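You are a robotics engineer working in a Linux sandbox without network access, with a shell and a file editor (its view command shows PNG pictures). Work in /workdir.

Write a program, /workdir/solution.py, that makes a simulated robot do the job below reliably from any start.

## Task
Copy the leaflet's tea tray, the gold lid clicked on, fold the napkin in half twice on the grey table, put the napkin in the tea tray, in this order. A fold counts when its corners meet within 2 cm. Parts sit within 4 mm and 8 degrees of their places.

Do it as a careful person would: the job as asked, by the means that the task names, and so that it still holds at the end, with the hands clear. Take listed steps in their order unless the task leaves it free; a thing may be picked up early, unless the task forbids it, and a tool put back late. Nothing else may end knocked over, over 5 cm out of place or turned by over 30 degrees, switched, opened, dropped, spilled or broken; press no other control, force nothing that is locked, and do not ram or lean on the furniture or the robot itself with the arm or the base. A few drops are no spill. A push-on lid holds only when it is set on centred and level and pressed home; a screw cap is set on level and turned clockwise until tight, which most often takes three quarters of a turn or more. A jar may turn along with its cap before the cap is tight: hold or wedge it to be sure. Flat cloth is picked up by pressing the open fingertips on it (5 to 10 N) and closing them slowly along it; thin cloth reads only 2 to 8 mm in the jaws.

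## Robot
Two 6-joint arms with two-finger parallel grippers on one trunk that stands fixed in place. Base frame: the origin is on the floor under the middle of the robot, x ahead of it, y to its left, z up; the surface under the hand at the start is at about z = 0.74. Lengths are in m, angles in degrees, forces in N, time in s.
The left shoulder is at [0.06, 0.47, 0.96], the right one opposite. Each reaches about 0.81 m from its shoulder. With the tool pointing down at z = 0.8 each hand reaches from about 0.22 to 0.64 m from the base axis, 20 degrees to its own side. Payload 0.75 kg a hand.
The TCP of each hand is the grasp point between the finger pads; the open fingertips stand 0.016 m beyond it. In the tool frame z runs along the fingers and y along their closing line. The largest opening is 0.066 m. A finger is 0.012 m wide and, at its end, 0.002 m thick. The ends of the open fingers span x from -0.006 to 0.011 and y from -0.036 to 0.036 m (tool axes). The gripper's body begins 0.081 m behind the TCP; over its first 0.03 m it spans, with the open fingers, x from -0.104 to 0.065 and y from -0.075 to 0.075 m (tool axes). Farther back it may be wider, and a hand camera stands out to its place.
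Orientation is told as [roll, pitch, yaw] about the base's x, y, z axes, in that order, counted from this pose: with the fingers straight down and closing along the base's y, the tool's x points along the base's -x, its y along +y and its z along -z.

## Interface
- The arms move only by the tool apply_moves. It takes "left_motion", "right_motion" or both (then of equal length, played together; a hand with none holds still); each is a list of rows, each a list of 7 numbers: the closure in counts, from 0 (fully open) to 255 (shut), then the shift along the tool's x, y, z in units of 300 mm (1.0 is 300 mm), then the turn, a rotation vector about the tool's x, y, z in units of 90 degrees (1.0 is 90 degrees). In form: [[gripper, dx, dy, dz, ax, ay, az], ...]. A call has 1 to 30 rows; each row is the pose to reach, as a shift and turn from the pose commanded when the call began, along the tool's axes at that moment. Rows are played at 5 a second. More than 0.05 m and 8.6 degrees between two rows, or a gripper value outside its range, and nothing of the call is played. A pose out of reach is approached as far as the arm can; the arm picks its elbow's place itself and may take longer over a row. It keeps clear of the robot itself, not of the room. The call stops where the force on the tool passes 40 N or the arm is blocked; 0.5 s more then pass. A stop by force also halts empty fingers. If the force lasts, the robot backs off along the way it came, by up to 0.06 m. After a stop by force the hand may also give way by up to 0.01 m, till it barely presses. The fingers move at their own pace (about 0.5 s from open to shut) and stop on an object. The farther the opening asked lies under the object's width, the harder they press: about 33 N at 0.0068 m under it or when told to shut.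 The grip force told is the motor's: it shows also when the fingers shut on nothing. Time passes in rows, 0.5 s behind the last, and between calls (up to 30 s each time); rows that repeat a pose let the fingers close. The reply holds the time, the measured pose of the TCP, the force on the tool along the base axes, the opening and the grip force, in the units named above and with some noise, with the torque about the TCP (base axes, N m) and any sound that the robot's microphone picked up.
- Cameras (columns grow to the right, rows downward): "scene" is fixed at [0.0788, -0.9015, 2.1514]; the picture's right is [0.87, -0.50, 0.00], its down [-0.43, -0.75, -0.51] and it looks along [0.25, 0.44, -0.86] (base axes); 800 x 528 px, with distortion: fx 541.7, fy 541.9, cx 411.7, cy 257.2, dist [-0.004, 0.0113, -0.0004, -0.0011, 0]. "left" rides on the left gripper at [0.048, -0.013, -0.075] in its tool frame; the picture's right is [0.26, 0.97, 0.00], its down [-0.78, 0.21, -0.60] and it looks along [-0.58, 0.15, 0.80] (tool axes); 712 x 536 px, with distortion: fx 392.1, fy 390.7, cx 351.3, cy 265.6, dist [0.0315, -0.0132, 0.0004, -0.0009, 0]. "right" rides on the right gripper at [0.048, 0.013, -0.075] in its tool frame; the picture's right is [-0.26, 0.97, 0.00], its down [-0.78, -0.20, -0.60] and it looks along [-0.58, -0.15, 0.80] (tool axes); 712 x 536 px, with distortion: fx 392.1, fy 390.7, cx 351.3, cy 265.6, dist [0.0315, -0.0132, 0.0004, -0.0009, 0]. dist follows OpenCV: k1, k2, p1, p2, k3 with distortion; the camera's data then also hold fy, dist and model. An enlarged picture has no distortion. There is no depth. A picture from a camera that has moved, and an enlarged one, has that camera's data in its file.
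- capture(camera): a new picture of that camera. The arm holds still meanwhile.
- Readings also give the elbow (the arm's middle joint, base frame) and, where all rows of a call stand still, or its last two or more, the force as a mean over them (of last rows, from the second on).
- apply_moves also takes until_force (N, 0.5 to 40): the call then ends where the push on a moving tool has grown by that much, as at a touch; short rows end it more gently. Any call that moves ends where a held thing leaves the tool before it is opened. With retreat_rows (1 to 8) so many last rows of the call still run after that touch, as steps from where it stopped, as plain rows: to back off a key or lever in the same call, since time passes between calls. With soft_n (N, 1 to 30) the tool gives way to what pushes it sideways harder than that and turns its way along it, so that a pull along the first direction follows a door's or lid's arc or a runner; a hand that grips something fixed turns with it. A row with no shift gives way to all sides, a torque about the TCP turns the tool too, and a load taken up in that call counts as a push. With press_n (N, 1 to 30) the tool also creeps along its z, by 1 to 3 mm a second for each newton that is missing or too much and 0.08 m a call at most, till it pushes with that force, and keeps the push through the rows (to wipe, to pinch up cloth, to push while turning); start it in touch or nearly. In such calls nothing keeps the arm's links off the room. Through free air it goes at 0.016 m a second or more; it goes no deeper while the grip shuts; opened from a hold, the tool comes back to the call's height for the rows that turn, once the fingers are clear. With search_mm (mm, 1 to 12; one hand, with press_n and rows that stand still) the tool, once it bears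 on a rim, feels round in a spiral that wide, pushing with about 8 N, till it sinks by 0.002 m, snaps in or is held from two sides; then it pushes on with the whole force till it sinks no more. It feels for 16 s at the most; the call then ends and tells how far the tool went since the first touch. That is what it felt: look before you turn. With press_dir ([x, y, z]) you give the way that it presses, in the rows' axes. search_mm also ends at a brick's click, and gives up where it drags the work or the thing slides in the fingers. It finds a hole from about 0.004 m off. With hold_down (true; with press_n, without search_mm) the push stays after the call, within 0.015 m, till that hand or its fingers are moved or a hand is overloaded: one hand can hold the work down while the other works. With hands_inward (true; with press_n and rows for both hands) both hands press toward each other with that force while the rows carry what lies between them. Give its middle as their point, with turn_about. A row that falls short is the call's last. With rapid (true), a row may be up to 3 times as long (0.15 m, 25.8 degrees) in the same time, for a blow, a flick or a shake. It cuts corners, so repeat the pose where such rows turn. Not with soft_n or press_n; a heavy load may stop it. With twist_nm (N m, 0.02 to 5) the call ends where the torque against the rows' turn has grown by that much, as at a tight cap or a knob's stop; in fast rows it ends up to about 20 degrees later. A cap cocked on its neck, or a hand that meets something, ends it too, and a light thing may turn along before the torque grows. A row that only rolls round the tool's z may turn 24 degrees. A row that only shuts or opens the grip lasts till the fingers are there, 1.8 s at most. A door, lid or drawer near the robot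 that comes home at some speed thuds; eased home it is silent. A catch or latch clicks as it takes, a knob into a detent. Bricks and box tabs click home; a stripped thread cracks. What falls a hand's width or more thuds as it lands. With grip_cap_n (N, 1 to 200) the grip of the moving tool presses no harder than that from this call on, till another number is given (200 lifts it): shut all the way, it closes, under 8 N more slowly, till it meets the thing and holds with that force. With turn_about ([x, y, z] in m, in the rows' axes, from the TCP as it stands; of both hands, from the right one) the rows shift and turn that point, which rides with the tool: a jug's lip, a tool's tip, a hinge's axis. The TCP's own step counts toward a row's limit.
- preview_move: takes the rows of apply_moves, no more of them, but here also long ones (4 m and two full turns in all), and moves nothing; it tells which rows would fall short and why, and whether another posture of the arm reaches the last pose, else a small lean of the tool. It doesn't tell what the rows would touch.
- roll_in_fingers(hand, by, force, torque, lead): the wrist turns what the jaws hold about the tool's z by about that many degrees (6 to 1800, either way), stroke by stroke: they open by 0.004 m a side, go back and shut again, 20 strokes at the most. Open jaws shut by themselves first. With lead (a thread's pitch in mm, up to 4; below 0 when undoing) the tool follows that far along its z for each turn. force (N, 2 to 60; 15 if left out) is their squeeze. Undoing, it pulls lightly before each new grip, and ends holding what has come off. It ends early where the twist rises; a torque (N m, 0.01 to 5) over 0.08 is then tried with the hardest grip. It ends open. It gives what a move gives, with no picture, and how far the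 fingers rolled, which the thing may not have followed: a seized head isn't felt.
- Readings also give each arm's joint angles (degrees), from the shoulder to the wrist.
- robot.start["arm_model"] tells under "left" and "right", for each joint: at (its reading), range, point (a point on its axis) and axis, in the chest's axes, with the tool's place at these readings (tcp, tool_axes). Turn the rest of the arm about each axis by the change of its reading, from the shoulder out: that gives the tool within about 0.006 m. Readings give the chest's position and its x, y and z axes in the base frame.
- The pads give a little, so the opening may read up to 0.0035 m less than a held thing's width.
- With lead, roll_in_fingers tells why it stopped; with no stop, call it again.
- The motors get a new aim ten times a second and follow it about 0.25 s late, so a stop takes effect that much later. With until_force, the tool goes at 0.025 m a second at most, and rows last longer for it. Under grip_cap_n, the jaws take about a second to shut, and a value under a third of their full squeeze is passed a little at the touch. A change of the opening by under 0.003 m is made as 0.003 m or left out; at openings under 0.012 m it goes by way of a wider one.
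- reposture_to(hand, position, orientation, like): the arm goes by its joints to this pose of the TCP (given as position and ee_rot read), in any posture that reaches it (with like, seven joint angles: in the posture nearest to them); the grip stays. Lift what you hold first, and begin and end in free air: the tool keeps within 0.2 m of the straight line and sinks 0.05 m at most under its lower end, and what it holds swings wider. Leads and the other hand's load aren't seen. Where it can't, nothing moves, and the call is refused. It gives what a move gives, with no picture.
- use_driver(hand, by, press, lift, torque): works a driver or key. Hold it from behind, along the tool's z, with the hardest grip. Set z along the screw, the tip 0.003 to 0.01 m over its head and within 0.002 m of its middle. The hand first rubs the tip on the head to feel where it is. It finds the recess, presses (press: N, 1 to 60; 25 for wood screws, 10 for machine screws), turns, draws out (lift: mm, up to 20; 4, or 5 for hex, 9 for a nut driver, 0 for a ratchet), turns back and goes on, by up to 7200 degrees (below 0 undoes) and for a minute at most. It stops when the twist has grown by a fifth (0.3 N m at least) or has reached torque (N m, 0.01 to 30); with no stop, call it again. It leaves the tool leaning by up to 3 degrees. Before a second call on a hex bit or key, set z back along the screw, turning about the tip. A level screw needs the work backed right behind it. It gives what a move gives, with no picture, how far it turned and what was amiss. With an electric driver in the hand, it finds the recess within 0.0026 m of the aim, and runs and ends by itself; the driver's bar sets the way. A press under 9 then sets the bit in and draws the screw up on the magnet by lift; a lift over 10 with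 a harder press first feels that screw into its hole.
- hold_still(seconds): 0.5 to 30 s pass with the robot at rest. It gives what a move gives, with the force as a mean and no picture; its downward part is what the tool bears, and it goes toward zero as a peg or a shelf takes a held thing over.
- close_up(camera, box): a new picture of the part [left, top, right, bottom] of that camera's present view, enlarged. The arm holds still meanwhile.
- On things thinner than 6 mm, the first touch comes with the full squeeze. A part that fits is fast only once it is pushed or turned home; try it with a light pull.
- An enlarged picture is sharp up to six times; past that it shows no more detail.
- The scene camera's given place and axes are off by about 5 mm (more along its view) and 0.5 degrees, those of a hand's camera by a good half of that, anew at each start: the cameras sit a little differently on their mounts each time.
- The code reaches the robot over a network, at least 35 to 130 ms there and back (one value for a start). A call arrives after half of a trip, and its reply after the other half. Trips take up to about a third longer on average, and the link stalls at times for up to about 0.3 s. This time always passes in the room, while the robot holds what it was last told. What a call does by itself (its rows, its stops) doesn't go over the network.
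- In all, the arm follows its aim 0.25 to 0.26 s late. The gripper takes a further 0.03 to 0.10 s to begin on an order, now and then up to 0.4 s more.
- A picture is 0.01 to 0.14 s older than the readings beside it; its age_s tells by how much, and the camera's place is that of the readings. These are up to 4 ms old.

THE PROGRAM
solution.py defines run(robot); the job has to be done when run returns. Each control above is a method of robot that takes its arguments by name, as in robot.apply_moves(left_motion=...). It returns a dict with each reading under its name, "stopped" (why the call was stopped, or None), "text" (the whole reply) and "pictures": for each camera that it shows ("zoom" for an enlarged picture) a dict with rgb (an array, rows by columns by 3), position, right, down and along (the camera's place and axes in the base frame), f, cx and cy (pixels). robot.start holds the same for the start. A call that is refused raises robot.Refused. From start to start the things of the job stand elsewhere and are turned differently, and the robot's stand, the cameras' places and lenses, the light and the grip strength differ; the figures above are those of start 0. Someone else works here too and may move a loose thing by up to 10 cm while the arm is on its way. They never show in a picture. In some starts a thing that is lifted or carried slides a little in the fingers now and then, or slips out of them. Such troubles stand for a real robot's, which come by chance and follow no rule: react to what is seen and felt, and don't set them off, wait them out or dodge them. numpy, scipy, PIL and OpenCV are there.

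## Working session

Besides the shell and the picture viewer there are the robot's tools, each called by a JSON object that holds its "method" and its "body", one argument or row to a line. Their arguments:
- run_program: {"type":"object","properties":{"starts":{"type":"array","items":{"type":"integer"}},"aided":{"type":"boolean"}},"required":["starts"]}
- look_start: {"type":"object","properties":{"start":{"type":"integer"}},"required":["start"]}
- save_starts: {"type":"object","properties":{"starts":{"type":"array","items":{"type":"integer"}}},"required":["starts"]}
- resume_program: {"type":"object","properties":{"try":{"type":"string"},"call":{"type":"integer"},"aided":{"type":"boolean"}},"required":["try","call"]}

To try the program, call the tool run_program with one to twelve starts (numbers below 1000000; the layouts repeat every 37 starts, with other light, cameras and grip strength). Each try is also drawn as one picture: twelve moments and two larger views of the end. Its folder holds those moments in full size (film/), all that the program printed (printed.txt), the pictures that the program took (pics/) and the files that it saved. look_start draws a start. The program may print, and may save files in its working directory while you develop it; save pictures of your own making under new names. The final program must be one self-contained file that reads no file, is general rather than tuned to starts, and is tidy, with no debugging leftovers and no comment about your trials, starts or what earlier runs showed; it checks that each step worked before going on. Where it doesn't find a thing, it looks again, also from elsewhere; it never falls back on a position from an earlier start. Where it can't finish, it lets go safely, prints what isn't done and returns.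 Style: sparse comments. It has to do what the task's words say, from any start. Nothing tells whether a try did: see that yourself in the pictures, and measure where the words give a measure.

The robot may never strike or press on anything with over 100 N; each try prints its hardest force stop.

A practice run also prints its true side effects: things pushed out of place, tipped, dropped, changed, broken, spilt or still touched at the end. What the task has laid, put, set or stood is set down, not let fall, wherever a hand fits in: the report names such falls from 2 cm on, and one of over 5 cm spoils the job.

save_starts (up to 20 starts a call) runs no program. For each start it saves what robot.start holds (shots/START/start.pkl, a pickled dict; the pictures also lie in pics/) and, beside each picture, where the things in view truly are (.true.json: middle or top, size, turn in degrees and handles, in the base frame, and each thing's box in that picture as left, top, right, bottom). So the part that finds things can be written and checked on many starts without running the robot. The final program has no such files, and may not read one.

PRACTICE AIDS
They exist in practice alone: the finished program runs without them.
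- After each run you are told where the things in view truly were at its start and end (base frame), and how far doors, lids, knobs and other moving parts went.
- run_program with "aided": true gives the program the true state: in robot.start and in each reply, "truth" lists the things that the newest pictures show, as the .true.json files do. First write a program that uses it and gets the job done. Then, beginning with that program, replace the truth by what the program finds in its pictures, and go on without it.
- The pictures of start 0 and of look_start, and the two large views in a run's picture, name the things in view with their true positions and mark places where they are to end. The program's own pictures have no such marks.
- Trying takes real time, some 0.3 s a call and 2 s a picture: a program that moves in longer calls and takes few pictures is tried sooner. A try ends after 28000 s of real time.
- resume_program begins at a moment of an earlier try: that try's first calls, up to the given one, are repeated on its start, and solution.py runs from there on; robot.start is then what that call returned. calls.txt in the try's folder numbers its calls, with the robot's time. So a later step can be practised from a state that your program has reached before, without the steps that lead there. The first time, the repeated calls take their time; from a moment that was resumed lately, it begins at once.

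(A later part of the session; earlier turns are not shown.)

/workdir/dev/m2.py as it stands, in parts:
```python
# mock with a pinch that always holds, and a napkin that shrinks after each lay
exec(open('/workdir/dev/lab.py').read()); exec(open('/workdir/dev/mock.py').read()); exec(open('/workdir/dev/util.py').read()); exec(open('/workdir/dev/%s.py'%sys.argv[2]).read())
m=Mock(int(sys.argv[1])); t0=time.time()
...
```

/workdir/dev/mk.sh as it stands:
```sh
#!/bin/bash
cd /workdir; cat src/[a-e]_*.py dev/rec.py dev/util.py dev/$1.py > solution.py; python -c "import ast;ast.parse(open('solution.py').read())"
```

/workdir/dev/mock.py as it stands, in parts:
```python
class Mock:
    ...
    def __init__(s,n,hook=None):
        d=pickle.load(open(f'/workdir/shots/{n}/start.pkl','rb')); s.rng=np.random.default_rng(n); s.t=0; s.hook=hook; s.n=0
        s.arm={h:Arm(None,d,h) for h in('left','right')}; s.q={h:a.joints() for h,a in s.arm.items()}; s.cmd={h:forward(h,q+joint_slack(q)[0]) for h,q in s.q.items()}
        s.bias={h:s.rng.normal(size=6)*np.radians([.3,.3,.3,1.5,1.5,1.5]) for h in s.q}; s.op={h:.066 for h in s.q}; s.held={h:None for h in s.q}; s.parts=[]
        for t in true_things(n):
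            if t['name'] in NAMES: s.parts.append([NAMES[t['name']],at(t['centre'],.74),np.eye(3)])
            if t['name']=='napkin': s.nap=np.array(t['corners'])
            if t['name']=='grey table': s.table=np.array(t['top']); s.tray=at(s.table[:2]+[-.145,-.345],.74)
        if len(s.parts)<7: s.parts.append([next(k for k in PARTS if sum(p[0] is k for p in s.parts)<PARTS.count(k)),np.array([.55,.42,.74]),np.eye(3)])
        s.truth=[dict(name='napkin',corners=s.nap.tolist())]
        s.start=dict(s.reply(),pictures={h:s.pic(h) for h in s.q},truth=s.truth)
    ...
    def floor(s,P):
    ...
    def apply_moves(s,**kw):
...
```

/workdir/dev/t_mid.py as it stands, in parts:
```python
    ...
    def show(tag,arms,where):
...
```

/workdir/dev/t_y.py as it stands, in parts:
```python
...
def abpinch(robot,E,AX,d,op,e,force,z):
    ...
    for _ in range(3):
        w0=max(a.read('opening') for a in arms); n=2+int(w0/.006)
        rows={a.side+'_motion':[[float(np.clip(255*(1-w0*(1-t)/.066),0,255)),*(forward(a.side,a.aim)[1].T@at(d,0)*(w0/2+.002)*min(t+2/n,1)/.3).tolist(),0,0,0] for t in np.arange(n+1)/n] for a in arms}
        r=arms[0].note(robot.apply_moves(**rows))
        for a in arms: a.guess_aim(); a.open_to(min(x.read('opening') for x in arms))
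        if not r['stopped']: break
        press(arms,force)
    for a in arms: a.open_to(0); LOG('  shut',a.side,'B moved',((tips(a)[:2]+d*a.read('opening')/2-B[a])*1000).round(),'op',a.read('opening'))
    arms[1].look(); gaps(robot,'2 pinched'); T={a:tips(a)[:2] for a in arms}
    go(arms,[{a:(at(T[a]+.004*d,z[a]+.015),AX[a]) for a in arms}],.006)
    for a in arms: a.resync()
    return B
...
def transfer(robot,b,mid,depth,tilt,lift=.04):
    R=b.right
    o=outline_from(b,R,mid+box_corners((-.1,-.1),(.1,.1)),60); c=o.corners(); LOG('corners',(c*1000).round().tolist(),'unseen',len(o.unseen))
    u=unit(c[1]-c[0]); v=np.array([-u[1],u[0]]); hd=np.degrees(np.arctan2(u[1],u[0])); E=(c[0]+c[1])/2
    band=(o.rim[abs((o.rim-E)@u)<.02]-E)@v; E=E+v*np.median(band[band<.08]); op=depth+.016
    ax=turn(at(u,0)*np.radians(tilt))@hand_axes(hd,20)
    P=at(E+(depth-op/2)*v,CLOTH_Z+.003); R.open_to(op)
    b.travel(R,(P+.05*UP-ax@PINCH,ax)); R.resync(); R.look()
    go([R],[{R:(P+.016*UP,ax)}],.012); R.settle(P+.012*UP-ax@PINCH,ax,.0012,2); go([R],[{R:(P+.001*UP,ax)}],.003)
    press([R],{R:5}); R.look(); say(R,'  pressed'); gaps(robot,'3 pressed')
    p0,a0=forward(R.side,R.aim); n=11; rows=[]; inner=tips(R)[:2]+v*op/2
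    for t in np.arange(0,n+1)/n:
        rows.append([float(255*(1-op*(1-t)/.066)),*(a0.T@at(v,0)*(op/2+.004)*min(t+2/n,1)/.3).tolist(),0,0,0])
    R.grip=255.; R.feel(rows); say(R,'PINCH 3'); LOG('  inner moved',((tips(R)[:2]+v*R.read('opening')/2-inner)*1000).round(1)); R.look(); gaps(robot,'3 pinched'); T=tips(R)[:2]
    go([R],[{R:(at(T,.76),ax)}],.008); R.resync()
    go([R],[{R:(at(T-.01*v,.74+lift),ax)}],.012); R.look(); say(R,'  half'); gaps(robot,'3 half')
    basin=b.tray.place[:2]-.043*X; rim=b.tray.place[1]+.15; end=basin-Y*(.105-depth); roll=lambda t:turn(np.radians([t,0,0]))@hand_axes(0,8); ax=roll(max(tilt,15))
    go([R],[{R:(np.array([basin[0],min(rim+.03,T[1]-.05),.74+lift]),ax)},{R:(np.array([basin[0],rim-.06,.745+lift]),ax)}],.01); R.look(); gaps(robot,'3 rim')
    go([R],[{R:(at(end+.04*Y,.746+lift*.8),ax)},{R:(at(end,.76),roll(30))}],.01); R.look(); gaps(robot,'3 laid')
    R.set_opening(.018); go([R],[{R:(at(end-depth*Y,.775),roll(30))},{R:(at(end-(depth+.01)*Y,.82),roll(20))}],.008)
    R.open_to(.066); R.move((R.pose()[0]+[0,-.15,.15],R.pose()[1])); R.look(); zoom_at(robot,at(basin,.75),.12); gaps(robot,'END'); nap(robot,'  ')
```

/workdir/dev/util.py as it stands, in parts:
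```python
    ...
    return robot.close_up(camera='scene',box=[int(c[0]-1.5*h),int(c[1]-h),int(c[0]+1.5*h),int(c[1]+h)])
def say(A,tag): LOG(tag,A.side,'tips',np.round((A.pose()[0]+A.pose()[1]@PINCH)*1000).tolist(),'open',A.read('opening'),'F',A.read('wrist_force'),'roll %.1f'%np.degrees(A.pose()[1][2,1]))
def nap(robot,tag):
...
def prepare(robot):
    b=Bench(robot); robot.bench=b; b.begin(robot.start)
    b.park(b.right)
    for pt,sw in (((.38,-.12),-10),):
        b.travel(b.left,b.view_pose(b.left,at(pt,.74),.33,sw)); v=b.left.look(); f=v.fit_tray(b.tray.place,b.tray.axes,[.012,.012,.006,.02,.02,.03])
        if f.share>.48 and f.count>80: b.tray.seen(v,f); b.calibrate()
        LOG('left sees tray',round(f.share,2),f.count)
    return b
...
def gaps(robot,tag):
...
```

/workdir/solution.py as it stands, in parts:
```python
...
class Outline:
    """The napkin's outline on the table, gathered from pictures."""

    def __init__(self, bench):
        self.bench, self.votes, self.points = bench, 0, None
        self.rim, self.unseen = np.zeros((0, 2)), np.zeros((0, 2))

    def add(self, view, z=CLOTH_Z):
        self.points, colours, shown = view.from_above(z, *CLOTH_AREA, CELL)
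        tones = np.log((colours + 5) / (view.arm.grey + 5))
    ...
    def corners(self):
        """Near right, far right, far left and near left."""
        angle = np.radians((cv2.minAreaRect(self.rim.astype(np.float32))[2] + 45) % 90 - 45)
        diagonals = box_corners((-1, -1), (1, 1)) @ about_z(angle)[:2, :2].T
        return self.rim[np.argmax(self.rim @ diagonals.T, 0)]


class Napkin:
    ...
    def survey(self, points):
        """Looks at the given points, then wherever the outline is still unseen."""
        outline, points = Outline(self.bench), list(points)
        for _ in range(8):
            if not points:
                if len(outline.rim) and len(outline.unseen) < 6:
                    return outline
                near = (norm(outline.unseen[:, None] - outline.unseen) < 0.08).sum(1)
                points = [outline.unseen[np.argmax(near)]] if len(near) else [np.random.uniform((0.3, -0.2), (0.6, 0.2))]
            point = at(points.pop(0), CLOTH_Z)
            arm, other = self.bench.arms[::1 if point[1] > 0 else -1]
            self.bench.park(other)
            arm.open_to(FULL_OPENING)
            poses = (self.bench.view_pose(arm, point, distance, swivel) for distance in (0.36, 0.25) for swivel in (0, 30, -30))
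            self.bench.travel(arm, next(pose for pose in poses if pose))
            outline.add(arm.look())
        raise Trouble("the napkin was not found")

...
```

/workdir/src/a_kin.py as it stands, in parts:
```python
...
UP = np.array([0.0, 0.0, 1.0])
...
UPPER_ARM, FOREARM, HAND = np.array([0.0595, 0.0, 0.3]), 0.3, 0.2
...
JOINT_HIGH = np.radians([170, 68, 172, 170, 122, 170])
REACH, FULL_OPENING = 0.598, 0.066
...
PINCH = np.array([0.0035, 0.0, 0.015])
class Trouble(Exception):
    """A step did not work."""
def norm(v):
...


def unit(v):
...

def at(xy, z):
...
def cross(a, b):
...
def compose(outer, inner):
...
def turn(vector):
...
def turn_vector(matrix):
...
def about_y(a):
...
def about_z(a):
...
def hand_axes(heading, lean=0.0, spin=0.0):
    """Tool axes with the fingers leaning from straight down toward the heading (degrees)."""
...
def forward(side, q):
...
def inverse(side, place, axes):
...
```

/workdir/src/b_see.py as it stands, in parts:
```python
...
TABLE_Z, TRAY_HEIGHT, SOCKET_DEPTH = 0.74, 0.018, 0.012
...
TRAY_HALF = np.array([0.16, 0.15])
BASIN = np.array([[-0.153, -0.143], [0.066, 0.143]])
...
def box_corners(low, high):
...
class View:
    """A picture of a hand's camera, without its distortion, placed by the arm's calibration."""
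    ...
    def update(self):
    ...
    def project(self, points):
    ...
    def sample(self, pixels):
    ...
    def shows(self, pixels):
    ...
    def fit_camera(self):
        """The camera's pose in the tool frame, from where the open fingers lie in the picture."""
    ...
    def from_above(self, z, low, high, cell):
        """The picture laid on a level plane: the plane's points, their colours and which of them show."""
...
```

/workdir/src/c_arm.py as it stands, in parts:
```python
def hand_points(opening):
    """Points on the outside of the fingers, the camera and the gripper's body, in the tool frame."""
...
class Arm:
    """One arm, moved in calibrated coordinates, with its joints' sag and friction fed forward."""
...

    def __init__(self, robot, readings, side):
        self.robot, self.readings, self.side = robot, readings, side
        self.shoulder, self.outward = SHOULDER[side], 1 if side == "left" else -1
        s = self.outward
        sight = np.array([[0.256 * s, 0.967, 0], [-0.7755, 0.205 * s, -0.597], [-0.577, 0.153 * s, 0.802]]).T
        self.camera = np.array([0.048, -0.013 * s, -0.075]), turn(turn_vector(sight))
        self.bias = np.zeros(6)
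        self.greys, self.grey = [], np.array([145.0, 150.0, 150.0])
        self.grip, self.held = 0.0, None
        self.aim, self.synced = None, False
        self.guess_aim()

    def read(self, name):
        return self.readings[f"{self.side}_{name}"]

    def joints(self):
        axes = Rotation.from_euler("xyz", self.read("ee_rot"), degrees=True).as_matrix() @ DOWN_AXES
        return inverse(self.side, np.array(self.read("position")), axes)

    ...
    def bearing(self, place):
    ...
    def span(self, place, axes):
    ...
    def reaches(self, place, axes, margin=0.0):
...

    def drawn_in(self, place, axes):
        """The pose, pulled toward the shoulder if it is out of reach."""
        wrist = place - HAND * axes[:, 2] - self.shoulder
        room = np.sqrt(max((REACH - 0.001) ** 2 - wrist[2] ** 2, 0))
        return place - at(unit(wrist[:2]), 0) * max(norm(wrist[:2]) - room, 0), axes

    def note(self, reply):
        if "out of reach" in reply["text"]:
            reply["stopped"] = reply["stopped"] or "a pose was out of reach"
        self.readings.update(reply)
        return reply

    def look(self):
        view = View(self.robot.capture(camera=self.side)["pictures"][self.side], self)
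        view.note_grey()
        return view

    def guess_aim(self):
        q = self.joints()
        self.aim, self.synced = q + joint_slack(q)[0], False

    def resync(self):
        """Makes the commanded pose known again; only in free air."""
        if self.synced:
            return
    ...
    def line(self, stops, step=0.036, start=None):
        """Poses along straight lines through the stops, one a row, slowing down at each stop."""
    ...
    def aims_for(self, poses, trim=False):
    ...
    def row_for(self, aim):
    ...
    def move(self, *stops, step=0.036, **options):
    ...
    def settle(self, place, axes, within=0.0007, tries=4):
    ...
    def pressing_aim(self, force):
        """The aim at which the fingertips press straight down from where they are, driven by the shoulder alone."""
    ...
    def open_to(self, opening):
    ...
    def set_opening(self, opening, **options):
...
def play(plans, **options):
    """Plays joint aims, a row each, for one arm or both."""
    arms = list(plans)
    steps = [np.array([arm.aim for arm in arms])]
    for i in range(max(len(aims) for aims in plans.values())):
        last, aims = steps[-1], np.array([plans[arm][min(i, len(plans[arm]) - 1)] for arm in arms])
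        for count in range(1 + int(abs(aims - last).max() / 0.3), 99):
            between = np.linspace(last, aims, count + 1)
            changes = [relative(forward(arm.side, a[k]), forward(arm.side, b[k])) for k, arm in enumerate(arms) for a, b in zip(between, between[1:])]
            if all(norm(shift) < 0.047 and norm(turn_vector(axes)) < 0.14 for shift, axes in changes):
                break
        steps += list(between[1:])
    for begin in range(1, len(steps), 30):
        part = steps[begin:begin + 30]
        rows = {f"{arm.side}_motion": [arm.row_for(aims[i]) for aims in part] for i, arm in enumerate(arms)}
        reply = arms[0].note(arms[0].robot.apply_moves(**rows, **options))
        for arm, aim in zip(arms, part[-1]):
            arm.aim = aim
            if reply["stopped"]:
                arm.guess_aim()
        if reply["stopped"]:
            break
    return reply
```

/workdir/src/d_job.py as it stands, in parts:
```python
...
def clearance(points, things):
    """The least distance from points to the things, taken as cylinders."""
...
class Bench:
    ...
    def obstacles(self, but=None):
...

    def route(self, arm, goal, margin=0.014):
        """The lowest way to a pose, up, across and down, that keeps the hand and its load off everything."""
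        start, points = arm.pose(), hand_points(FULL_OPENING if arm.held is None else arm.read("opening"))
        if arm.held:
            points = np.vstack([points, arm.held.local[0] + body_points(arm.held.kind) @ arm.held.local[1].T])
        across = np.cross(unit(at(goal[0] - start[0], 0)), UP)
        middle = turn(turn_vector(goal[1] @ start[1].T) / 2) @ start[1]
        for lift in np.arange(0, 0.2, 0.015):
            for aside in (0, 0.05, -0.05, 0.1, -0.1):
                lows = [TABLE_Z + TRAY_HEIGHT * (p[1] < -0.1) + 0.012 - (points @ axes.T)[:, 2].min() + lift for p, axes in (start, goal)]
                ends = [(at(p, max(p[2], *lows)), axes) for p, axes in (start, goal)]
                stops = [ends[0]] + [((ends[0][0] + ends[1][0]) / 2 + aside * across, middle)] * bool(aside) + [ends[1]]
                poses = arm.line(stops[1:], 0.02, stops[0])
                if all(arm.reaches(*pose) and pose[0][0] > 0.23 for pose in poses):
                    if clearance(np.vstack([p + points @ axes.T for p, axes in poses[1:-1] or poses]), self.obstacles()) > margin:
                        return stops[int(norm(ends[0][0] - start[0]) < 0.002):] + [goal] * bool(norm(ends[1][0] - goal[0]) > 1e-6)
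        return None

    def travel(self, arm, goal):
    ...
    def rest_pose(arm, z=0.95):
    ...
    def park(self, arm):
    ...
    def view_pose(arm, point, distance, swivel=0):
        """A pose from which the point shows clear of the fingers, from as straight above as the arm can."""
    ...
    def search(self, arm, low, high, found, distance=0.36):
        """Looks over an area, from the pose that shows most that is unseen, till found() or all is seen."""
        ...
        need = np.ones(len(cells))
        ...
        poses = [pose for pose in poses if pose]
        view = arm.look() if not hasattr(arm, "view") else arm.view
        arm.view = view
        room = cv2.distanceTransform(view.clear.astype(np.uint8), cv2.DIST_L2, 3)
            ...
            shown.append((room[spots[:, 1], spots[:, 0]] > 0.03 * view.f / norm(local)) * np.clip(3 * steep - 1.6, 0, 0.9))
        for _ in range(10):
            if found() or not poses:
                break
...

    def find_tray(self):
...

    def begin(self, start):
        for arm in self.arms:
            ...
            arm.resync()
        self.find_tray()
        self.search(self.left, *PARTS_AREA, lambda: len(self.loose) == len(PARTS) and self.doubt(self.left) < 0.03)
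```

```bash
cd /workdir; mkdir -p dev/old; cp -r src dev/old/src_1435; python - <<'E'
import re
p='src/c_arm.py'; s=open(p).read()
old=s[s.index("    def drawn_in(self"):s.index("    def note(self")]
s=s.replace(old,'''    def drawn_in(self, place, axes):
        """The pose, pulled toward the shoulder if it is out of reach."""
        inward = at(unit((self.shoulder - place + HAND * axes[:, 2])[:2]), 0)
        for _ in range(300):
            if self.span(place, axes) < REACH - 0.001 and inverse(self.side, place, axes)[1] < JOINT_HIGH[1]:
                break
            place = place + 0.001 * inward
        return place, axes

    def tilted(self, tips, axes, toward, margin=0.004):
        """The fingertips' pose, tilted toward a direction as little as the reach needs."""
        pivot = np.cross(UP, at(toward, 0))
        turned = (turn(pivot * np.radians(angle)) @ axes for angle in sorted(range(-60, 61), key=abs))
        return tips, next((t for t in turned if self.reaches(tips - t @ PINCH, t, margin)), axes)

    def margins(self, pose, points):
        """How far the points would show from the picture's border and the open fingers, at their own distance."""
        eye, axes = compose(pose, self.camera)
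        local = (points - eye) @ axes
        spots = local[:, :2] / np.maximum(local[:, 2:], 0.01) * self.first.f + self.first.centre
        columns, rows = np.clip(spots, 0, np.array(self.room.shape[::-1]) - 1).astype(int).T
        return self.room[rows, columns] * norm(local) / self.first.f

''')
s=s.replace('''    def __init__(self, robot, readings, side):''','''    def __init__(self, robot, readings, side):''')
s=s.replace('''        self.guess_aim()

    def read(self''','''        self.guess_aim()
        camera, share = View(robot.start["pictures"][side], self).fit_camera()
        if share > 0.6:
            self.camera = camera
        self.first = View(robot.start["pictures"][side], self)
        self.room = cv2.distanceTransform(self.first.clear.astype(np.uint8), cv2.DIST_L2, 3)

    def read(self''')
old=s[s.index("    for begin in range(1, len(steps), 30):"):]
s=s.replace(old,'''    for begin in range(1, len(steps), 30):
        reply = send({arm: [aims[i] for aims in steps[begin:begin + 30]] for i, arm in enumerate(arms)}, **options)
        if reply["stopped"]:
            break
    return reply


def send(plans, openings=None, **options):
    """One call with the joint aims as they are, and with an opening for each row if these are given."""
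    rows = {f"{arm.side}_motion": [] for arm in plans}
    for arm, aims in plans.items():
        for i, aim in enumerate(aims):
            if openings is not None:
                arm.open_to(openings[i])
            rows[f"{arm.side}_motion"].append(arm.row_for(aim))
    reply = arm.note(arm.robot.apply_moves(**rows, **options))
    for arm, aims in plans.items():
        arm.aim = aims[-1]
        if reply["stopped"]:
            arm.guess_aim()
    return reply


def glide(stops, step):
    """Takes the fingertips of one hand, or of both in step, through stops: {arm: (fingertips, axes)}."""
    now = {arm: (arm.tips(), arm.pose()[1]) for arm in stops[0]}
    poses = {arm: [] for arm in now}
    for stop in stops:
        turns = {arm: turn_vector(stop[arm][1] @ now[arm][1].T) for arm in now}
        count = 1 + int(max(max(norm(stop[arm][0] - now[arm][0]) / step, np.degrees(norm(turns[arm])) / 4) for arm in now))
        shares = np.arange(1, count + 1) / count
        if stop is stops[-1]:
            shares = np.r_[shares[:-1], 1 - 0.4 / count, 1 - 0.1 / count, 1]
        for arm, (tips, axes) in now.items():
            for share in shares:
                turned = turn(share * turns[arm]) @ axes
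                poses[arm].append(arm.drawn_in(tips + share * (stop[arm][0] - tips) - turned @ PINCH, turned))
        now = stop
    return play({arm: arm.aims_for(poses[arm]) for arm in poses})


def press(forces):
    """Presses the fingertips straight down where they touch."""
    aims = {arm: arm.pressing_aim(force) for arm, force in forces.items()}
    return play({arm: [*np.linspace(arm.aim, aim, 4)[1:], aim] for arm, aim in aims.items()})
''')
open(p,'w').write(s)
p='src/d_job.py'; s=open(p).read()
old=s[s.index("        view = arm.look() if not hasattr"):s.index("        for _ in range(10):\n            if found()")]
s=s.replace(old,'''        steep = [unit(compose(pose, arm.camera)[0] - cells)[:, 2] for pose in poses]
        shown = [(arm.margins(pose, cells) > 0.03) * np.clip(3 * sine - 1.6, 0, 0.9) for pose, sine in zip(poses, steep)]
''')
old=s[s.index("    def begin(self"):s.index("        self.find_tray()")]
s=s.replace(old,'''    def begin(self):
        for arm in self.arms:
            arm.resync()
''')
open(p,'w').write(s)
p='dev/util.py'; s=open(p).read(); s=s.replace('b.begin(robot.start)','b.begin()'); open(p,'w').write(s)
p='dev/mock.py'; s=open(p).read(); s=s.replace("s.arm={h:Arm(None,d,h) for h in('left','right')}","s.start=d; s.arm={h:Arm(s,d,h) for h in('left','right')}"); open(p,'w').write(s)
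E
cat > src/e_cloth.py <<'E'


CLOTH_Z, CELL = TABLE_Z + 0.002, 0.002
CLOTH_AREA = (0.12, -0.68), (0.82, 0.42)
X, Y = np.eye(2)


def turned(vector, degrees):
    return about_z(np.radians(degrees))[:2, :2] @ vector


def heading_of(vector):
    return np.degrees(np.arctan2(vector[1], vector[0]))


def orange(view, colours):
    """Above 0 on the napkin."""
    tones = np.log((colours + 5) / (view.arm.grey + 5))
    return np.minimum(tones[..., 0] - tones[..., 2] - 0.5, tones[..., 0] - tones[..., 1] - 0.1)


def edge_beyond(view, point, out, z, span=0.008):
    """How far beyond the point the cloth ends, or None if that does not show."""
    steps = np.arange(-0.02, 0.02, 0.0004)
    points = point + np.linspace(-span, span, 9)[:, None, None] * turned(out, 90) + steps[:, None] * out
    pixels = view.project(np.dstack([points, np.full(points.shape[:2], z)]))
    cloth, shown = orange(view, view.sample(pixels)) > 0, view.shows(pixels)
    ends = cloth[:, :-1] & ~cloth[:, 1:] & shown[:, :-1] & shown[:, 1:]
    found = [steps[np.flatnonzero(line)[-1]] + 0.0002 for line in ends if line.any()]
    return np.median(found) if len(found) > 2 else None


class Outline:
    """The napkin's outline on the table, gathered from pictures."""

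    def __init__(self, tray):
        self.tray, self.votes = tray, 0
        self.rim, self.unseen = np.zeros((0, 2)), np.zeros((0, 2))

    def add(self, view, z=CLOTH_Z):
        points, colours, shown = view.from_above(z, *CLOTH_AREA, CELL)
        cloth, rays = orange(view, colours) > 0, unit(view.eye - points)
        for lift in (0, TRAY_HEIGHT):
            cloth &= np.any(abs((points + rays * lift / rays[..., 2:] - self.tray.place) @ self.tray.axes[:, :2]) > TRAY_HALF + 0.004, 2)
        shown &= rays[..., 2] > 0.5
        self.votes = self.votes + np.where(cloth, 1, -1) * shown * (rays[..., 2] / norm(view.eye - points)) ** 3
        blobs = cv2.morphologyEx((self.votes > 0).astype(np.uint8), cv2.MORPH_OPEN, np.ones((3, 3)))
        contours = cv2.findContours(blobs, cv2.RETR_EXTERNAL, cv2.CHAIN_APPROX_NONE)[0]
        contours = [c for c in contours if points[c[:, 0, 1], c[:, 0, 0], 0].min() < 0.62]
        if contours:
            columns, rows = max(contours, key=cv2.contourArea)[:, 0].T
            self.rim = points[rows, columns, :2]
            self.unseen = self.rim[cv2.dilate((self.votes == 0).astype(np.uint8), np.ones((5, 5)))[rows, columns] > 0]

    def corners(self):
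        """Near right, far right, far left and near left."""
        angle = np.radians((cv2.minAreaRect(self.rim.astype(np.float32))[2] + 45) % 90 - 45)
        diagonals = box_corners((-1, -1), (1, 1)) @ about_z(angle)[:2, :2].T
        return self.rim[np.argmax(self.rim @ diagonals.T, 0)]

    def corner_near(self, corner, middle):
        near = self.rim[norm(self.rim - corner) < 0.04]
        found = near[np.argmax(near @ (corner - middle))] if len(near) else None
        return None if found is None or np.any(norm(self.unseen - found) < 0.008) else found


class Napkin:
    """Folds the napkin and lays it in the tray."""

    def __init__(self, bench):
        self.bench, self.arms, self.left, self.right = bench, bench.arms, bench.left, bench.right
        self.floor = {arm: CLOTH_Z for arm in self.arms}

    def look_at(self, arm, points, heading, outline):
        """Adds a picture that shows the points, from as near and as steep as can be."""
        points, best = np.c_[points, [CLOTH_Z] * len(points)], None
        middle = points.mean(0)
        for distance in (0.16, 0.2, 0.25, 0.3, 0.36, 0.42):
            for swivel in range(-120, 121, 15):
                pose = self.bench.view_pose(arm, middle, distance, swivel)
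                if pose and self.bench.free(pose):
                    rays = compose(pose, arm.camera)[0] - points
                    cost = 200 * max(0.025 - arm.margins(pose, points).min(), 0) + 5 * (norm(rays) ** 2 / rays[:, 2]).max()
                    cost += abs(arm.bearing(middle) + swivel - heading) / 150
                    if best is None or cost < best[0]:
                        best = cost, pose
        if best:
            arm.open_to(FULL_OPENING)
            self.bench.travel(arm, best[1])
            arm.resync()
            outline.add(arm.look())
        return outline

    def survey(self, points, outline=None):
        """Looks at the given points, then wherever the outline is still unseen."""
        outline, points = outline or Outline(self.bench.tray), list(points)
        for _ in range(9):
            if not points:
                if len(outline.rim) and len(outline.unseen) < 6:
                    return outline
                near = (norm(outline.unseen[:, None] - outline.unseen) < 0.08).sum(1)
                points = [outline.unseen[np.argmax(near)]] if len(near) else [np.random.uniform((0.3, -0.2), (0.6, 0.2))]
            point = at(points.pop(0), CLOTH_Z)
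            arm, other = self.arms[::1 if point[1] > 0 else -1]
            self.bench.park(other)
            arm.open_to(FULL_OPENING)
            poses = (self.bench.view_pose(arm, point, distance, swivel) for distance in (0.36, 0.25) for swivel in (0, 30, -30))
            self.bench.travel(arm, next((pose for pose in poses if pose), self.bench.rest_pose(arm)))
            outline.add(arm.look())
        raise Trouble("the napkin's outline was not found")

    def above(self, poses, height):
        return {arm: (at(point, self.floor[arm] + height), axes) for arm, (point, axes) in poses.items()}

    def approach(self, poses, opening, height=0.035):
        for arm, (tips, axes) in self.above(poses, height).items():
            arm.open_to(opening)
            self.bench.travel(arm, (tips - axes @ PINCH, axes))
            arm.resync()

    def touch_down(self, poses, forces):
        glide([self.above(poses, 0.009)], 0.01)
        for arm, (tips, axes) in self.above(poses, 0.006).items():
            arm.settle(tips - axes @ PINCH, axes, 0.001, 2)
        glide([self.above(poses, 0.001)], 0.003)
        press({arm: forces[arm] for arm in poses})

    def lift(self, arms, height, shift=(0, 0)):
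        glide([self.above({arm: (arm.tips()[:2] + shift, arm.pose()[1]) for arm in arms}, height)], 0.007)
        for arm in arms:
            arm.resync()

    @staticmethod
    def work_jaws(forces, opening, still=(0, 0), pace=0.0052):
        """Slowly moves the pressed fingertips to an opening. The finger that lies toward `still` stays where it is."""
        for _ in range(5):
            start = max(arm.read("opening") for arm in forces)
            end = max(opening, 0.014)
            widths = np.r_[np.linspace(start, end, 2 + int(abs(start - end) / pace)) if abs(start - end) > 0.004 else [], opening]
            shifts = (start - np.r_[widths[1:], opening]) / 2 + 0.002 * np.sign(start - opening)
            poses = {arm: forward(arm.side, arm.aim) for arm in forces}
            plans = {arm: [inverse(arm.side, place + shift * at(still, 0), axes) for shift in shifts] for arm, (place, axes) in poses.items()}
            if not send(plans, widths)["stopped"]:
                break
            for arm in forces:
                arm.open_to(min(other.read("opening") for other in forces))
            press(forces)
        for arm in forces:
            arm.open_to(opening)

    def side_axes(self, arm, point, along, lean):
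        """Axes for closing along a direction with the hand leaning in from its own side, by as much more as the reach needs."""
        for more in range(0, 24, 2):
            axes = hand_axes(heading_of(along) - 90 * arm.outward, lean + more)
            if arm.reaches(at(point, CLOTH_Z) - axes @ PINCH, axes, 0.007):
                break
        return axes

    def side_corners(self, arm, corners, along):
        """The two corners on the hand's side, as that hand sees them from close by."""
        expected, heading = corners[2:] if arm is self.left else corners[:2], heading_of(along) - 90 * arm.outward
        outline, found = self.look_at(arm, expected, heading, Outline(self.bench.tray)), []
        for corner in expected:
            seen = outline.corner_near(corner, corners.mean(0))
            if seen is None:
                seen = self.look_at(arm, [corner], heading, Outline(self.bench.tray)).corner_near(corner, corners.mean(0))
            if seen is None or norm(seen - corner) > 0.025:
                raise Trouble("the napkin is not where it was")
            found.append(seen)
        LOG('  corners', arm.side, ((found - expected) * 1000).round().tolist())
        return np.array(found)

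    def pinch_midline(self, corners):
        along, poses = unit(corners[1] + corners[2] - corners[0] - corners[3]), {}
        for arm in self.arms:
            self.bench.park(arm)
        for arm in self.arms:
            point = self.side_corners(arm, corners, along).mean(0) - 0.015 * arm.outward * turned(along, 90)
            poses[arm] = point, self.side_axes(arm, point, along, 14)
        self.approach(poses, 0.053, 0.03)
        forces = dict.fromkeys(self.arms, 7)
        self.touch_down(poses, forces)
        self.work_jaws(forces, 0)
        for arm, (_, axes) in poses.items():
            self.floor[arm] = arm.tips()[2] - 0.001 - 0.005 * abs(axes[2, 0])
        LOG('PINCH 1', [(arm.read('opening'), round(self.floor[arm], 4)) for arm in self.arms])
        return poses

    def fold_once(self, poses, crease, y):
        """Lifts the napkin by its midline till both halves hang, and lays them down away from the robot."""
        half = norm(self.left.tips() - self.right.tips()) / 2
        self.lift(self.arms, 0.02)
        glide([{arm: arm.tilted(at(arm.tips(), TABLE_Z + 0.187), poses[arm][1], X) for arm in self.arms}], 0.012)

        def pose(ahead, height, tilt=0.0):
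            return {arm: arm.tilted(np.array([crease - 0.215 + ahead, y + arm.outward * half, self.floor[arm] + height]),
                                    about_y(np.radians(tilt)) @ hand_axes(-90 * arm.outward, 14), -X) for arm in self.arms}

        way = np.array([(0, 0.165), (0.085, 0.151), (0.125, 0.122), (0.17, 0.072), (0.215, 0.014)])
        glide([pose(0, 0.185), pose(*way[0])], 0.012)
        run = np.r_[0, np.cumsum(norm(np.diff(way, axis=0)))]
        marks = np.r_[np.linspace(0, run[-1] - 0.012, 1 + int(np.ceil((run[-1] - 0.012) / 0.04)))[1:], run[-1] - 0.003, run[-1]]
        stops = [pose(np.interp(s, run, way[:, 0]), np.interp(s, run, way[:, 1]), 8 * max(2 * s / run[-1] - 1, 0)) for s in marks]
        send({arm: arm.aims_for([arm.drawn_in(tips - axes @ PINCH, axes) for tips, axes in (stop[arm] for stop in stops)]) for arm in self.arms}, rapid=True)
        send({arm: [arm.aim] for arm in self.arms}, [0.018])
        glide([pose(0.239, 0.018, 8), pose(0.243, 0.04)], 0.008)
        for arm in self.arms:
            arm.open_to(FULL_OPENING)
            arm.resync()

    def spin(self, middle, across, goal, angle, radius, thickness):
        """Turns the cloth on the table with a fingertip of each hand, the left one toward `across` from its middle."""
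        def pose(share, height):
            poses = {}
            for arm in self.arms:
                point = middle + share * (goal - middle) + arm.outward * (radius + 0.004 * min(4 * share, 1)) * turned(across, share * angle)
                heading = 0.35 * (heading_of(across) + share * angle - 90) - 70 * arm.outward
                poses[arm] = arm.tilted(at(point, self.floor[arm] + thickness + height), hand_axes(heading, 24), turned(X, arm.bearing(point)))
            return poses

        self.approach(pose(0, 0), 0)
        glide([pose(0, 0.008)], 0.012)
        glide([pose(0, -0.005)], 0.004)
        glide([pose(share, -0.005) for share in np.arange(1, 17) / 16], 0.016)
        self.withdraw()

    def withdraw(self):
        self.lift(self.arms, 0.04)
        for arm in self.arms:
            arm.open_to(FULL_OPENING)
        glide([{arm: (arm.tips() + [0, 0.05 * arm.outward, 0.05], arm.pose()[1]) for arm in self.arms}], 0.025)
        for arm in self.arms:
            self.bench.park(arm)

    def see_strip(self, middle):
        outline = self.look_at(self.right, middle + box_corners((0, -0.09), (0.18, 0.09)), 60, Outline(self.bench.tray))
        self.look_at(self.right, middle + box_corners((-0.18, -0.09), (-0.02, 0)), 90, outline)
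        self.bench.park(self.right)
        self.look_at(self.left, middle + box_corners((-0.18, 0), (-0.02, 0.09)), -90, outline)
        return self.survey([], outline)

    def pinch_end(self, corners, along):
        """Pinches both layers at the strip's near corners: one fingertip rubs the very edge toward the other."""
        across, opening = unit(corners[3] - corners[0]), V['op']
        edges = {self.left: corners[3] - 0.022 * across, self.right: corners[0] + 0.016 * across}
        insets, forces = {self.left: V['e'], self.right: 0.003}, {self.left: V['F'], self.right: 9}
        for attempt in range(3):
            poses = {arm: (edge + (insets[arm] + opening / 2) * along, self.side_axes(arm, edge, along, 22)) for arm, edge in edges.items()}
            self.approach(poses, opening, 0.022)
            for arm, (point, axes) in poses.items():
                beyond = edge_beyond(arm.look(), edges[arm], -along, self.floor[arm]) or 0.0
                LOG('  edge', arm.side, round(beyond * 1000, 1))
                edges[arm], poses[arm] = edges[arm] - beyond * along, (point - beyond * along, axes)
            for again in (True, True, False):
                self.touch_down(poses, forces)
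                for arm, (point, axes) in list(poses.items()):
                    inset = edge_beyond(arm.look(), arm.tips()[:2] - along * arm.read("opening") / 2, -along, self.floor[arm], 0.016)
                    LOG('  pressed', arm.side, 'seen', inset and round(inset * 1000, 1), 'roll %.1f' % np.degrees(arm.pose()[1][2, 1] * np.sign(arm.pose()[1][:2, 1] @ along)))
                    poses[arm] = point + 0.8 * (insets[arm] - (inset or 0)) * along, axes
                    if not again or inset is None or abs(inset - insets[arm]) < (0.0013 if arm is self.left else 0.002):
                        del poses[arm]
                if not poses:
                    break
                self.lift(list(poses), 0.012)
            B = {arm: arm.tips()[:2] + along * arm.read('opening') / 2 for arm in self.arms}  #D
            self.work_jaws(forces, 0, along, 0.004)
            LOG('PINCH 2', [(arm.read('opening'), ((arm.tips()[:2] + along * arm.read('opening') / 2 - B[arm]) * 1000).round().tolist()) for arm in self.arms])
            self.left.look(); GAPS('2 pinched')  #D
            if 0.0008 < self.left.read("opening") < 0.007 and self.right.read("opening") > 0.0008:
                return edges
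            self.work_jaws(forces, opening, along, 0.004)
            self.lift(self.arms, 0.022)
        raise Trouble("the napkin's end could not be pinched")

    def fold_again(self, corners):
        """Carries the strip's near end over to its far end."""
        along = unit(corners[1] + corners[2] - corners[0] - corners[3])
        across = turned(along, 90)
        self.pinch_end(corners, along)
        self.lift(self.arms, 0.016, 0.004 * along)
        starts = {arm: (arm.tips()[:2], self.side_axes(arm, corners[0], along, 16)) for arm in self.arms}
        goals = {self.left: corners[2] - 0.022 * across - 0.033 * along, self.right: corners[1] + 0.016 * across - 0.034 * along}

        def pose(share, height, beyond=0.0):
            return {arm: arm.tilted(at(start + share * (goals[arm] - start) + beyond * along, self.floor[arm] + height), axes, along)
                    for arm, (start, axes) in starts.items()}

        glide([pose(0.2, 0.06), pose(0.5, 0.09)], 0.015)
        self.left.look(); GAPS('2 mid'); REL(self.left)  #D
        glide([pose(0.8, 0.06), pose(0.97, 0.025), pose(1, 0.012)], 0.015)
        self.left.look(); GAPS('2 laid')  #D
        send({arm: [arm.aim] for arm in self.arms}, [V['rel']])
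        self.left.look()  #D
        glide([pose(1, 0.015, V['sweep']), pose(1, 0.04, V['sweep'])], 0.006)
        self.left.look(); GAPS('2 free')  #D
        self.withdraw()

    def put_in_tray(self, outline):
        """Draws the folded napkin by its last crease over the rim into the basin."""
        arm, tray, corners, depth = self.right, self.bench.tray, outline.corners(), 0.04
        along = unit(corners[1] - corners[0])
        inward, crease = turned(along, 90), corners[:2].mean(0)
        band = (outline.rim[abs((outline.rim - crease) @ along) < 0.02] - crease) @ inward
        point = crease + (np.median(band[band < 0.08]) + depth / 2 - 0.008) * inward
        poses = {arm: (point, turn(at(along, 0) * np.radians(2)) @ hand_axes(heading_of(along), 20))}
        self.approach(poses, depth + 0.016)
        self.touch_down({arm: poses[arm]}, {arm: 5})
        arm.look(); GAPS('3 pressed')  #D
        self.work_jaws({arm: 5}, 0, inward)
        LOG('PINCH 3', arm.read('opening')); arm.look(); GAPS('3 pinched')  #D
        self.lift([arm], 0.02)
        self.lift([arm], 0.038, -0.01 * inward)
        basin = tray.place + tray.axes @ at(BASIN.mean(0), 0)

        def pose(y, height, roll):
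            return {arm: (basin + tray.axes @ [0, y, height], turn(np.radians([roll, 0, 0])) @ hand_axes(0, 8))}

        end = depth - 0.105
        glide([pose(min(TRAY_HALF[1] + 0.03, arm.tips()[1] - basin[1] - 0.05), 0.04, 15), pose(TRAY_HALF[1] - 0.06, 0.045, 15)], 0.01)
        arm.look(); GAPS('3 rim')  #D
        glide([pose(end + 0.04, 0.038, 15), pose(end, 0.02, 30)], 0.01)
        arm.look(); GAPS('3 laid')  #D
        arm.set_opening(0.018)
        glide([pose(end - depth, 0.035, 30), pose(end - depth - 0.01, 0.08, 20)], 0.008)
        arm.open_to(FULL_OPENING)
E
python - <<'E'
p='/workdir/src/d_job.py'; s=open(p).read()
s=s.replace('''    def route(self, arm''','''    def free(self, pose):
        """Whether the open hand at that pose keeps off the things, the tray and the robot's own body."""
        points = pose[0] + hand_points(FULL_OPENING) @ pose[1].T
        over_tray = np.all(abs((points - self.tray.place) @ self.tray.axes[:, :2]) < TRAY_HALF + 0.01, 1)
        return clearance(points, self.obstacles()) > 0.01 and np.all(points[over_tray, 2] > TABLE_Z + TRAY_HEIGHT + 0.01) and points[:, 0].min() > 0.165

    def route(self, arm''')
open(p,'w').write(s)
E
cat > dev/t_z.py <<'E'
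SC={12: (-0.3769, 1.0848), 49: (0.3934, -0.9767), 86: (-0.6427, 0.8131), 123: (0.0127, -1.225), 160: (-0.4568, 0.7088), 197: (0.0865, -1.0333), 234: (0.0844, -0.0973), 271: (0.0328, 0.0136), 308: (0.1175, -0.895), 345: (0.2874, -0.9891)}
V={}
def main(robot):
    global GAPS,REL
    def GAPS(tag): gaps(robot,tag)
    def REL(a):
        if own(robot) is not None: LOG('  rel',[((x-a.tips())*1000).round().tolist() for x in own(robot)[1:3]],[x.read('opening') for x in robot.bench.arms])
    p=robot.start['pictures'].get('scene',{'position':[0,0]})['position'][:2]; k=min(range(10),key=lambda i:norm(np.subtract(p,list(SC.values())[i])))
    V.update(op=[.034,.039,.045][k%3],e=.002,F=7,**[dict(rel=.066,sweep=0),dict(rel=.02,sweep=.025)][k//3%2]); LOG('VARIANT',V)
    b=prepare(robot); N=Napkin(b); R,L=b.right,b.left
    c=N.survey([(.45,.1),(.45,-.1)]).corners(); LOG('corners',(c*1000).round().tolist())
    N.fold_once(N.pinch_midline(c),.48,.078); N.withdraw(); mid=np.array([.41,.078]); c=np.array([.425,.01])
    N.spin(mid,Y,c,-90,.10,.001); zoom_at(robot,at(c,.75),.16); gaps(robot,'SPUN')
    k=N.see_strip(c).corners(); LOG('corners',(k*1000).round().tolist()); nap(robot,'  ')
    N.fold_again(k); d=unit(k[1]+k[2]-k[0]-k[3]); c=k.mean(0)+d*.086; zoom_at(robot,at(c,.75),.11); gaps(robot,'FOLD 2'); nap(robot,'  ')
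    mid=np.array([b.tray.place[0]-.043,.02]); N.spin(c,d,mid,90-heading_of(d),.062,.003); zoom_at(robot,at(mid,.75),.11); gaps(robot,'SPUN 2')
    o=N.look_at(R,mid+box_corners((-.1,-.1),(.1,.1)),60,Outline(b.tray)); LOG('corners',(o.corners()*1000).round().tolist(),'unseen',len(o.unseen))
    N.put_in_tray(o); R.move((R.pose()[0]+[0,-.1,.15],R.pose()[1])); R.look(); zoom_at(robot,b.tray.place+[-.043,0,.01],.12); gaps(robot,'END'); nap(robot,'  ')
E
cat > dev/m3.py <<'E'
# mock with a pinch that always holds, and a napkin that follows the steps
exec(open('/workdir/dev/lab.py').read()); exec(open('/workdir/dev/mock.py').read()); exec(open('/workdir/dev/util.py').read()); exec(open('/workdir/dev/%s.py'%sys.argv[2]).read())
for f in ('c_arm','e_cloth'): exec(compile(open(f'/workdir/src/{f}.py').read(),f,'exec'))
m=Mock(int(sys.argv[1])); t0=time.time()
def LOG(*a): print('[%d %.0f]'%(m.n,m.t),*a)
def zoom_at(*a): pass
def nap(*a): pass
def own(r): return None
_grip=m.grip
def grip(h,g): _grip(h,g); m.op[h]=max(m.op[h],.002)
m.grip=grip
def rect(c,hx,hy): m.nap=np.c_[np.array(c)+box_corners([-hx,-hy],[hx,hy]),[.741]*4]
def wrap(name,after):
    f=getattr(Napkin,name)
    def g(s,*a,**k): r=f(s,*a,**k); after(*a); return r
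    setattr(Napkin,name,g)
wrap('fold_once',lambda p,x,y:rect((x-.07,y),.086,.1715))
wrap('spin',lambda c,d,g,a,*k:rect(g,.1715 if a<0 else .086,.086))
wrap('fold_again',lambda k:rect(k.mean(0)+[.086,0],.086,.086))
_di=Arm.drawn_in
def di(s,p,ax):
    q=_di(s,p,ax)
    if norm(q[0]-p)>.002: print('DRAWN IN',s.side,m.n,(p*1000).round(),round(norm(q[0]-p)*1000))
    return q
Arm.drawn_in=di
main(m); print('real',time.time()-t0,'sim',m.t,'calls',m.n)
E
mkdir -p /tmp/mock; python dev/m3.py 49 t_z 2>&1 | tail -40
```

```text
[0 0] VARIANT {'op': 0.039, 'e': 0.002, 'F': 7, 'rel': 0.066, 'sweep': 0}
[13 21] left sees tray 0.84 446
[23 35] corners [[284.0, -74.0], [622.0, -82.0], [624.0, 260.0], [284.0, 268.0]]
[26 41]   corners left [[-2.0, 0.0], [0.0, -2.0]]
[28 45]   corners right [[-2.0, -2.0], [-2.0, 0.0]]
[36 64] PINCH 1 [(0.002, np.float64(0.7387)), (0.002, np.float64(0.7389))]
[61 158] corners [[254.0, -76.0], [592.0, -72.0], [590.0, 96.0], [254.0, 96.0]]
[64 165]   edge left 3.0
[65 165]   edge right 1.8
[71 175]   pressed left seen -2.2 roll -0.9
[72 175]   pressed right seen -1.8 roll -1.0
[79 188]   pressed left seen 1.4 roll -0.9
[80 188]   pressed right seen None roll -1.0
[81 192] PINCH 2 [(0.002, [-2.0, 4.0]), (0.002, [-2.0, -4.0])]
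[106 269] corners [[310.0, -66.0], [480.0, -64.0], [478.0, 106.0], [308.0, 106.0]] unseen 0
[113 282] PINCH 3 0.002
real 14.488158464431763 sim 300.20000000000005 calls 124
```

```bash
cd /workdir; dev/mk.sh t_z
```

```text
(no output)
```

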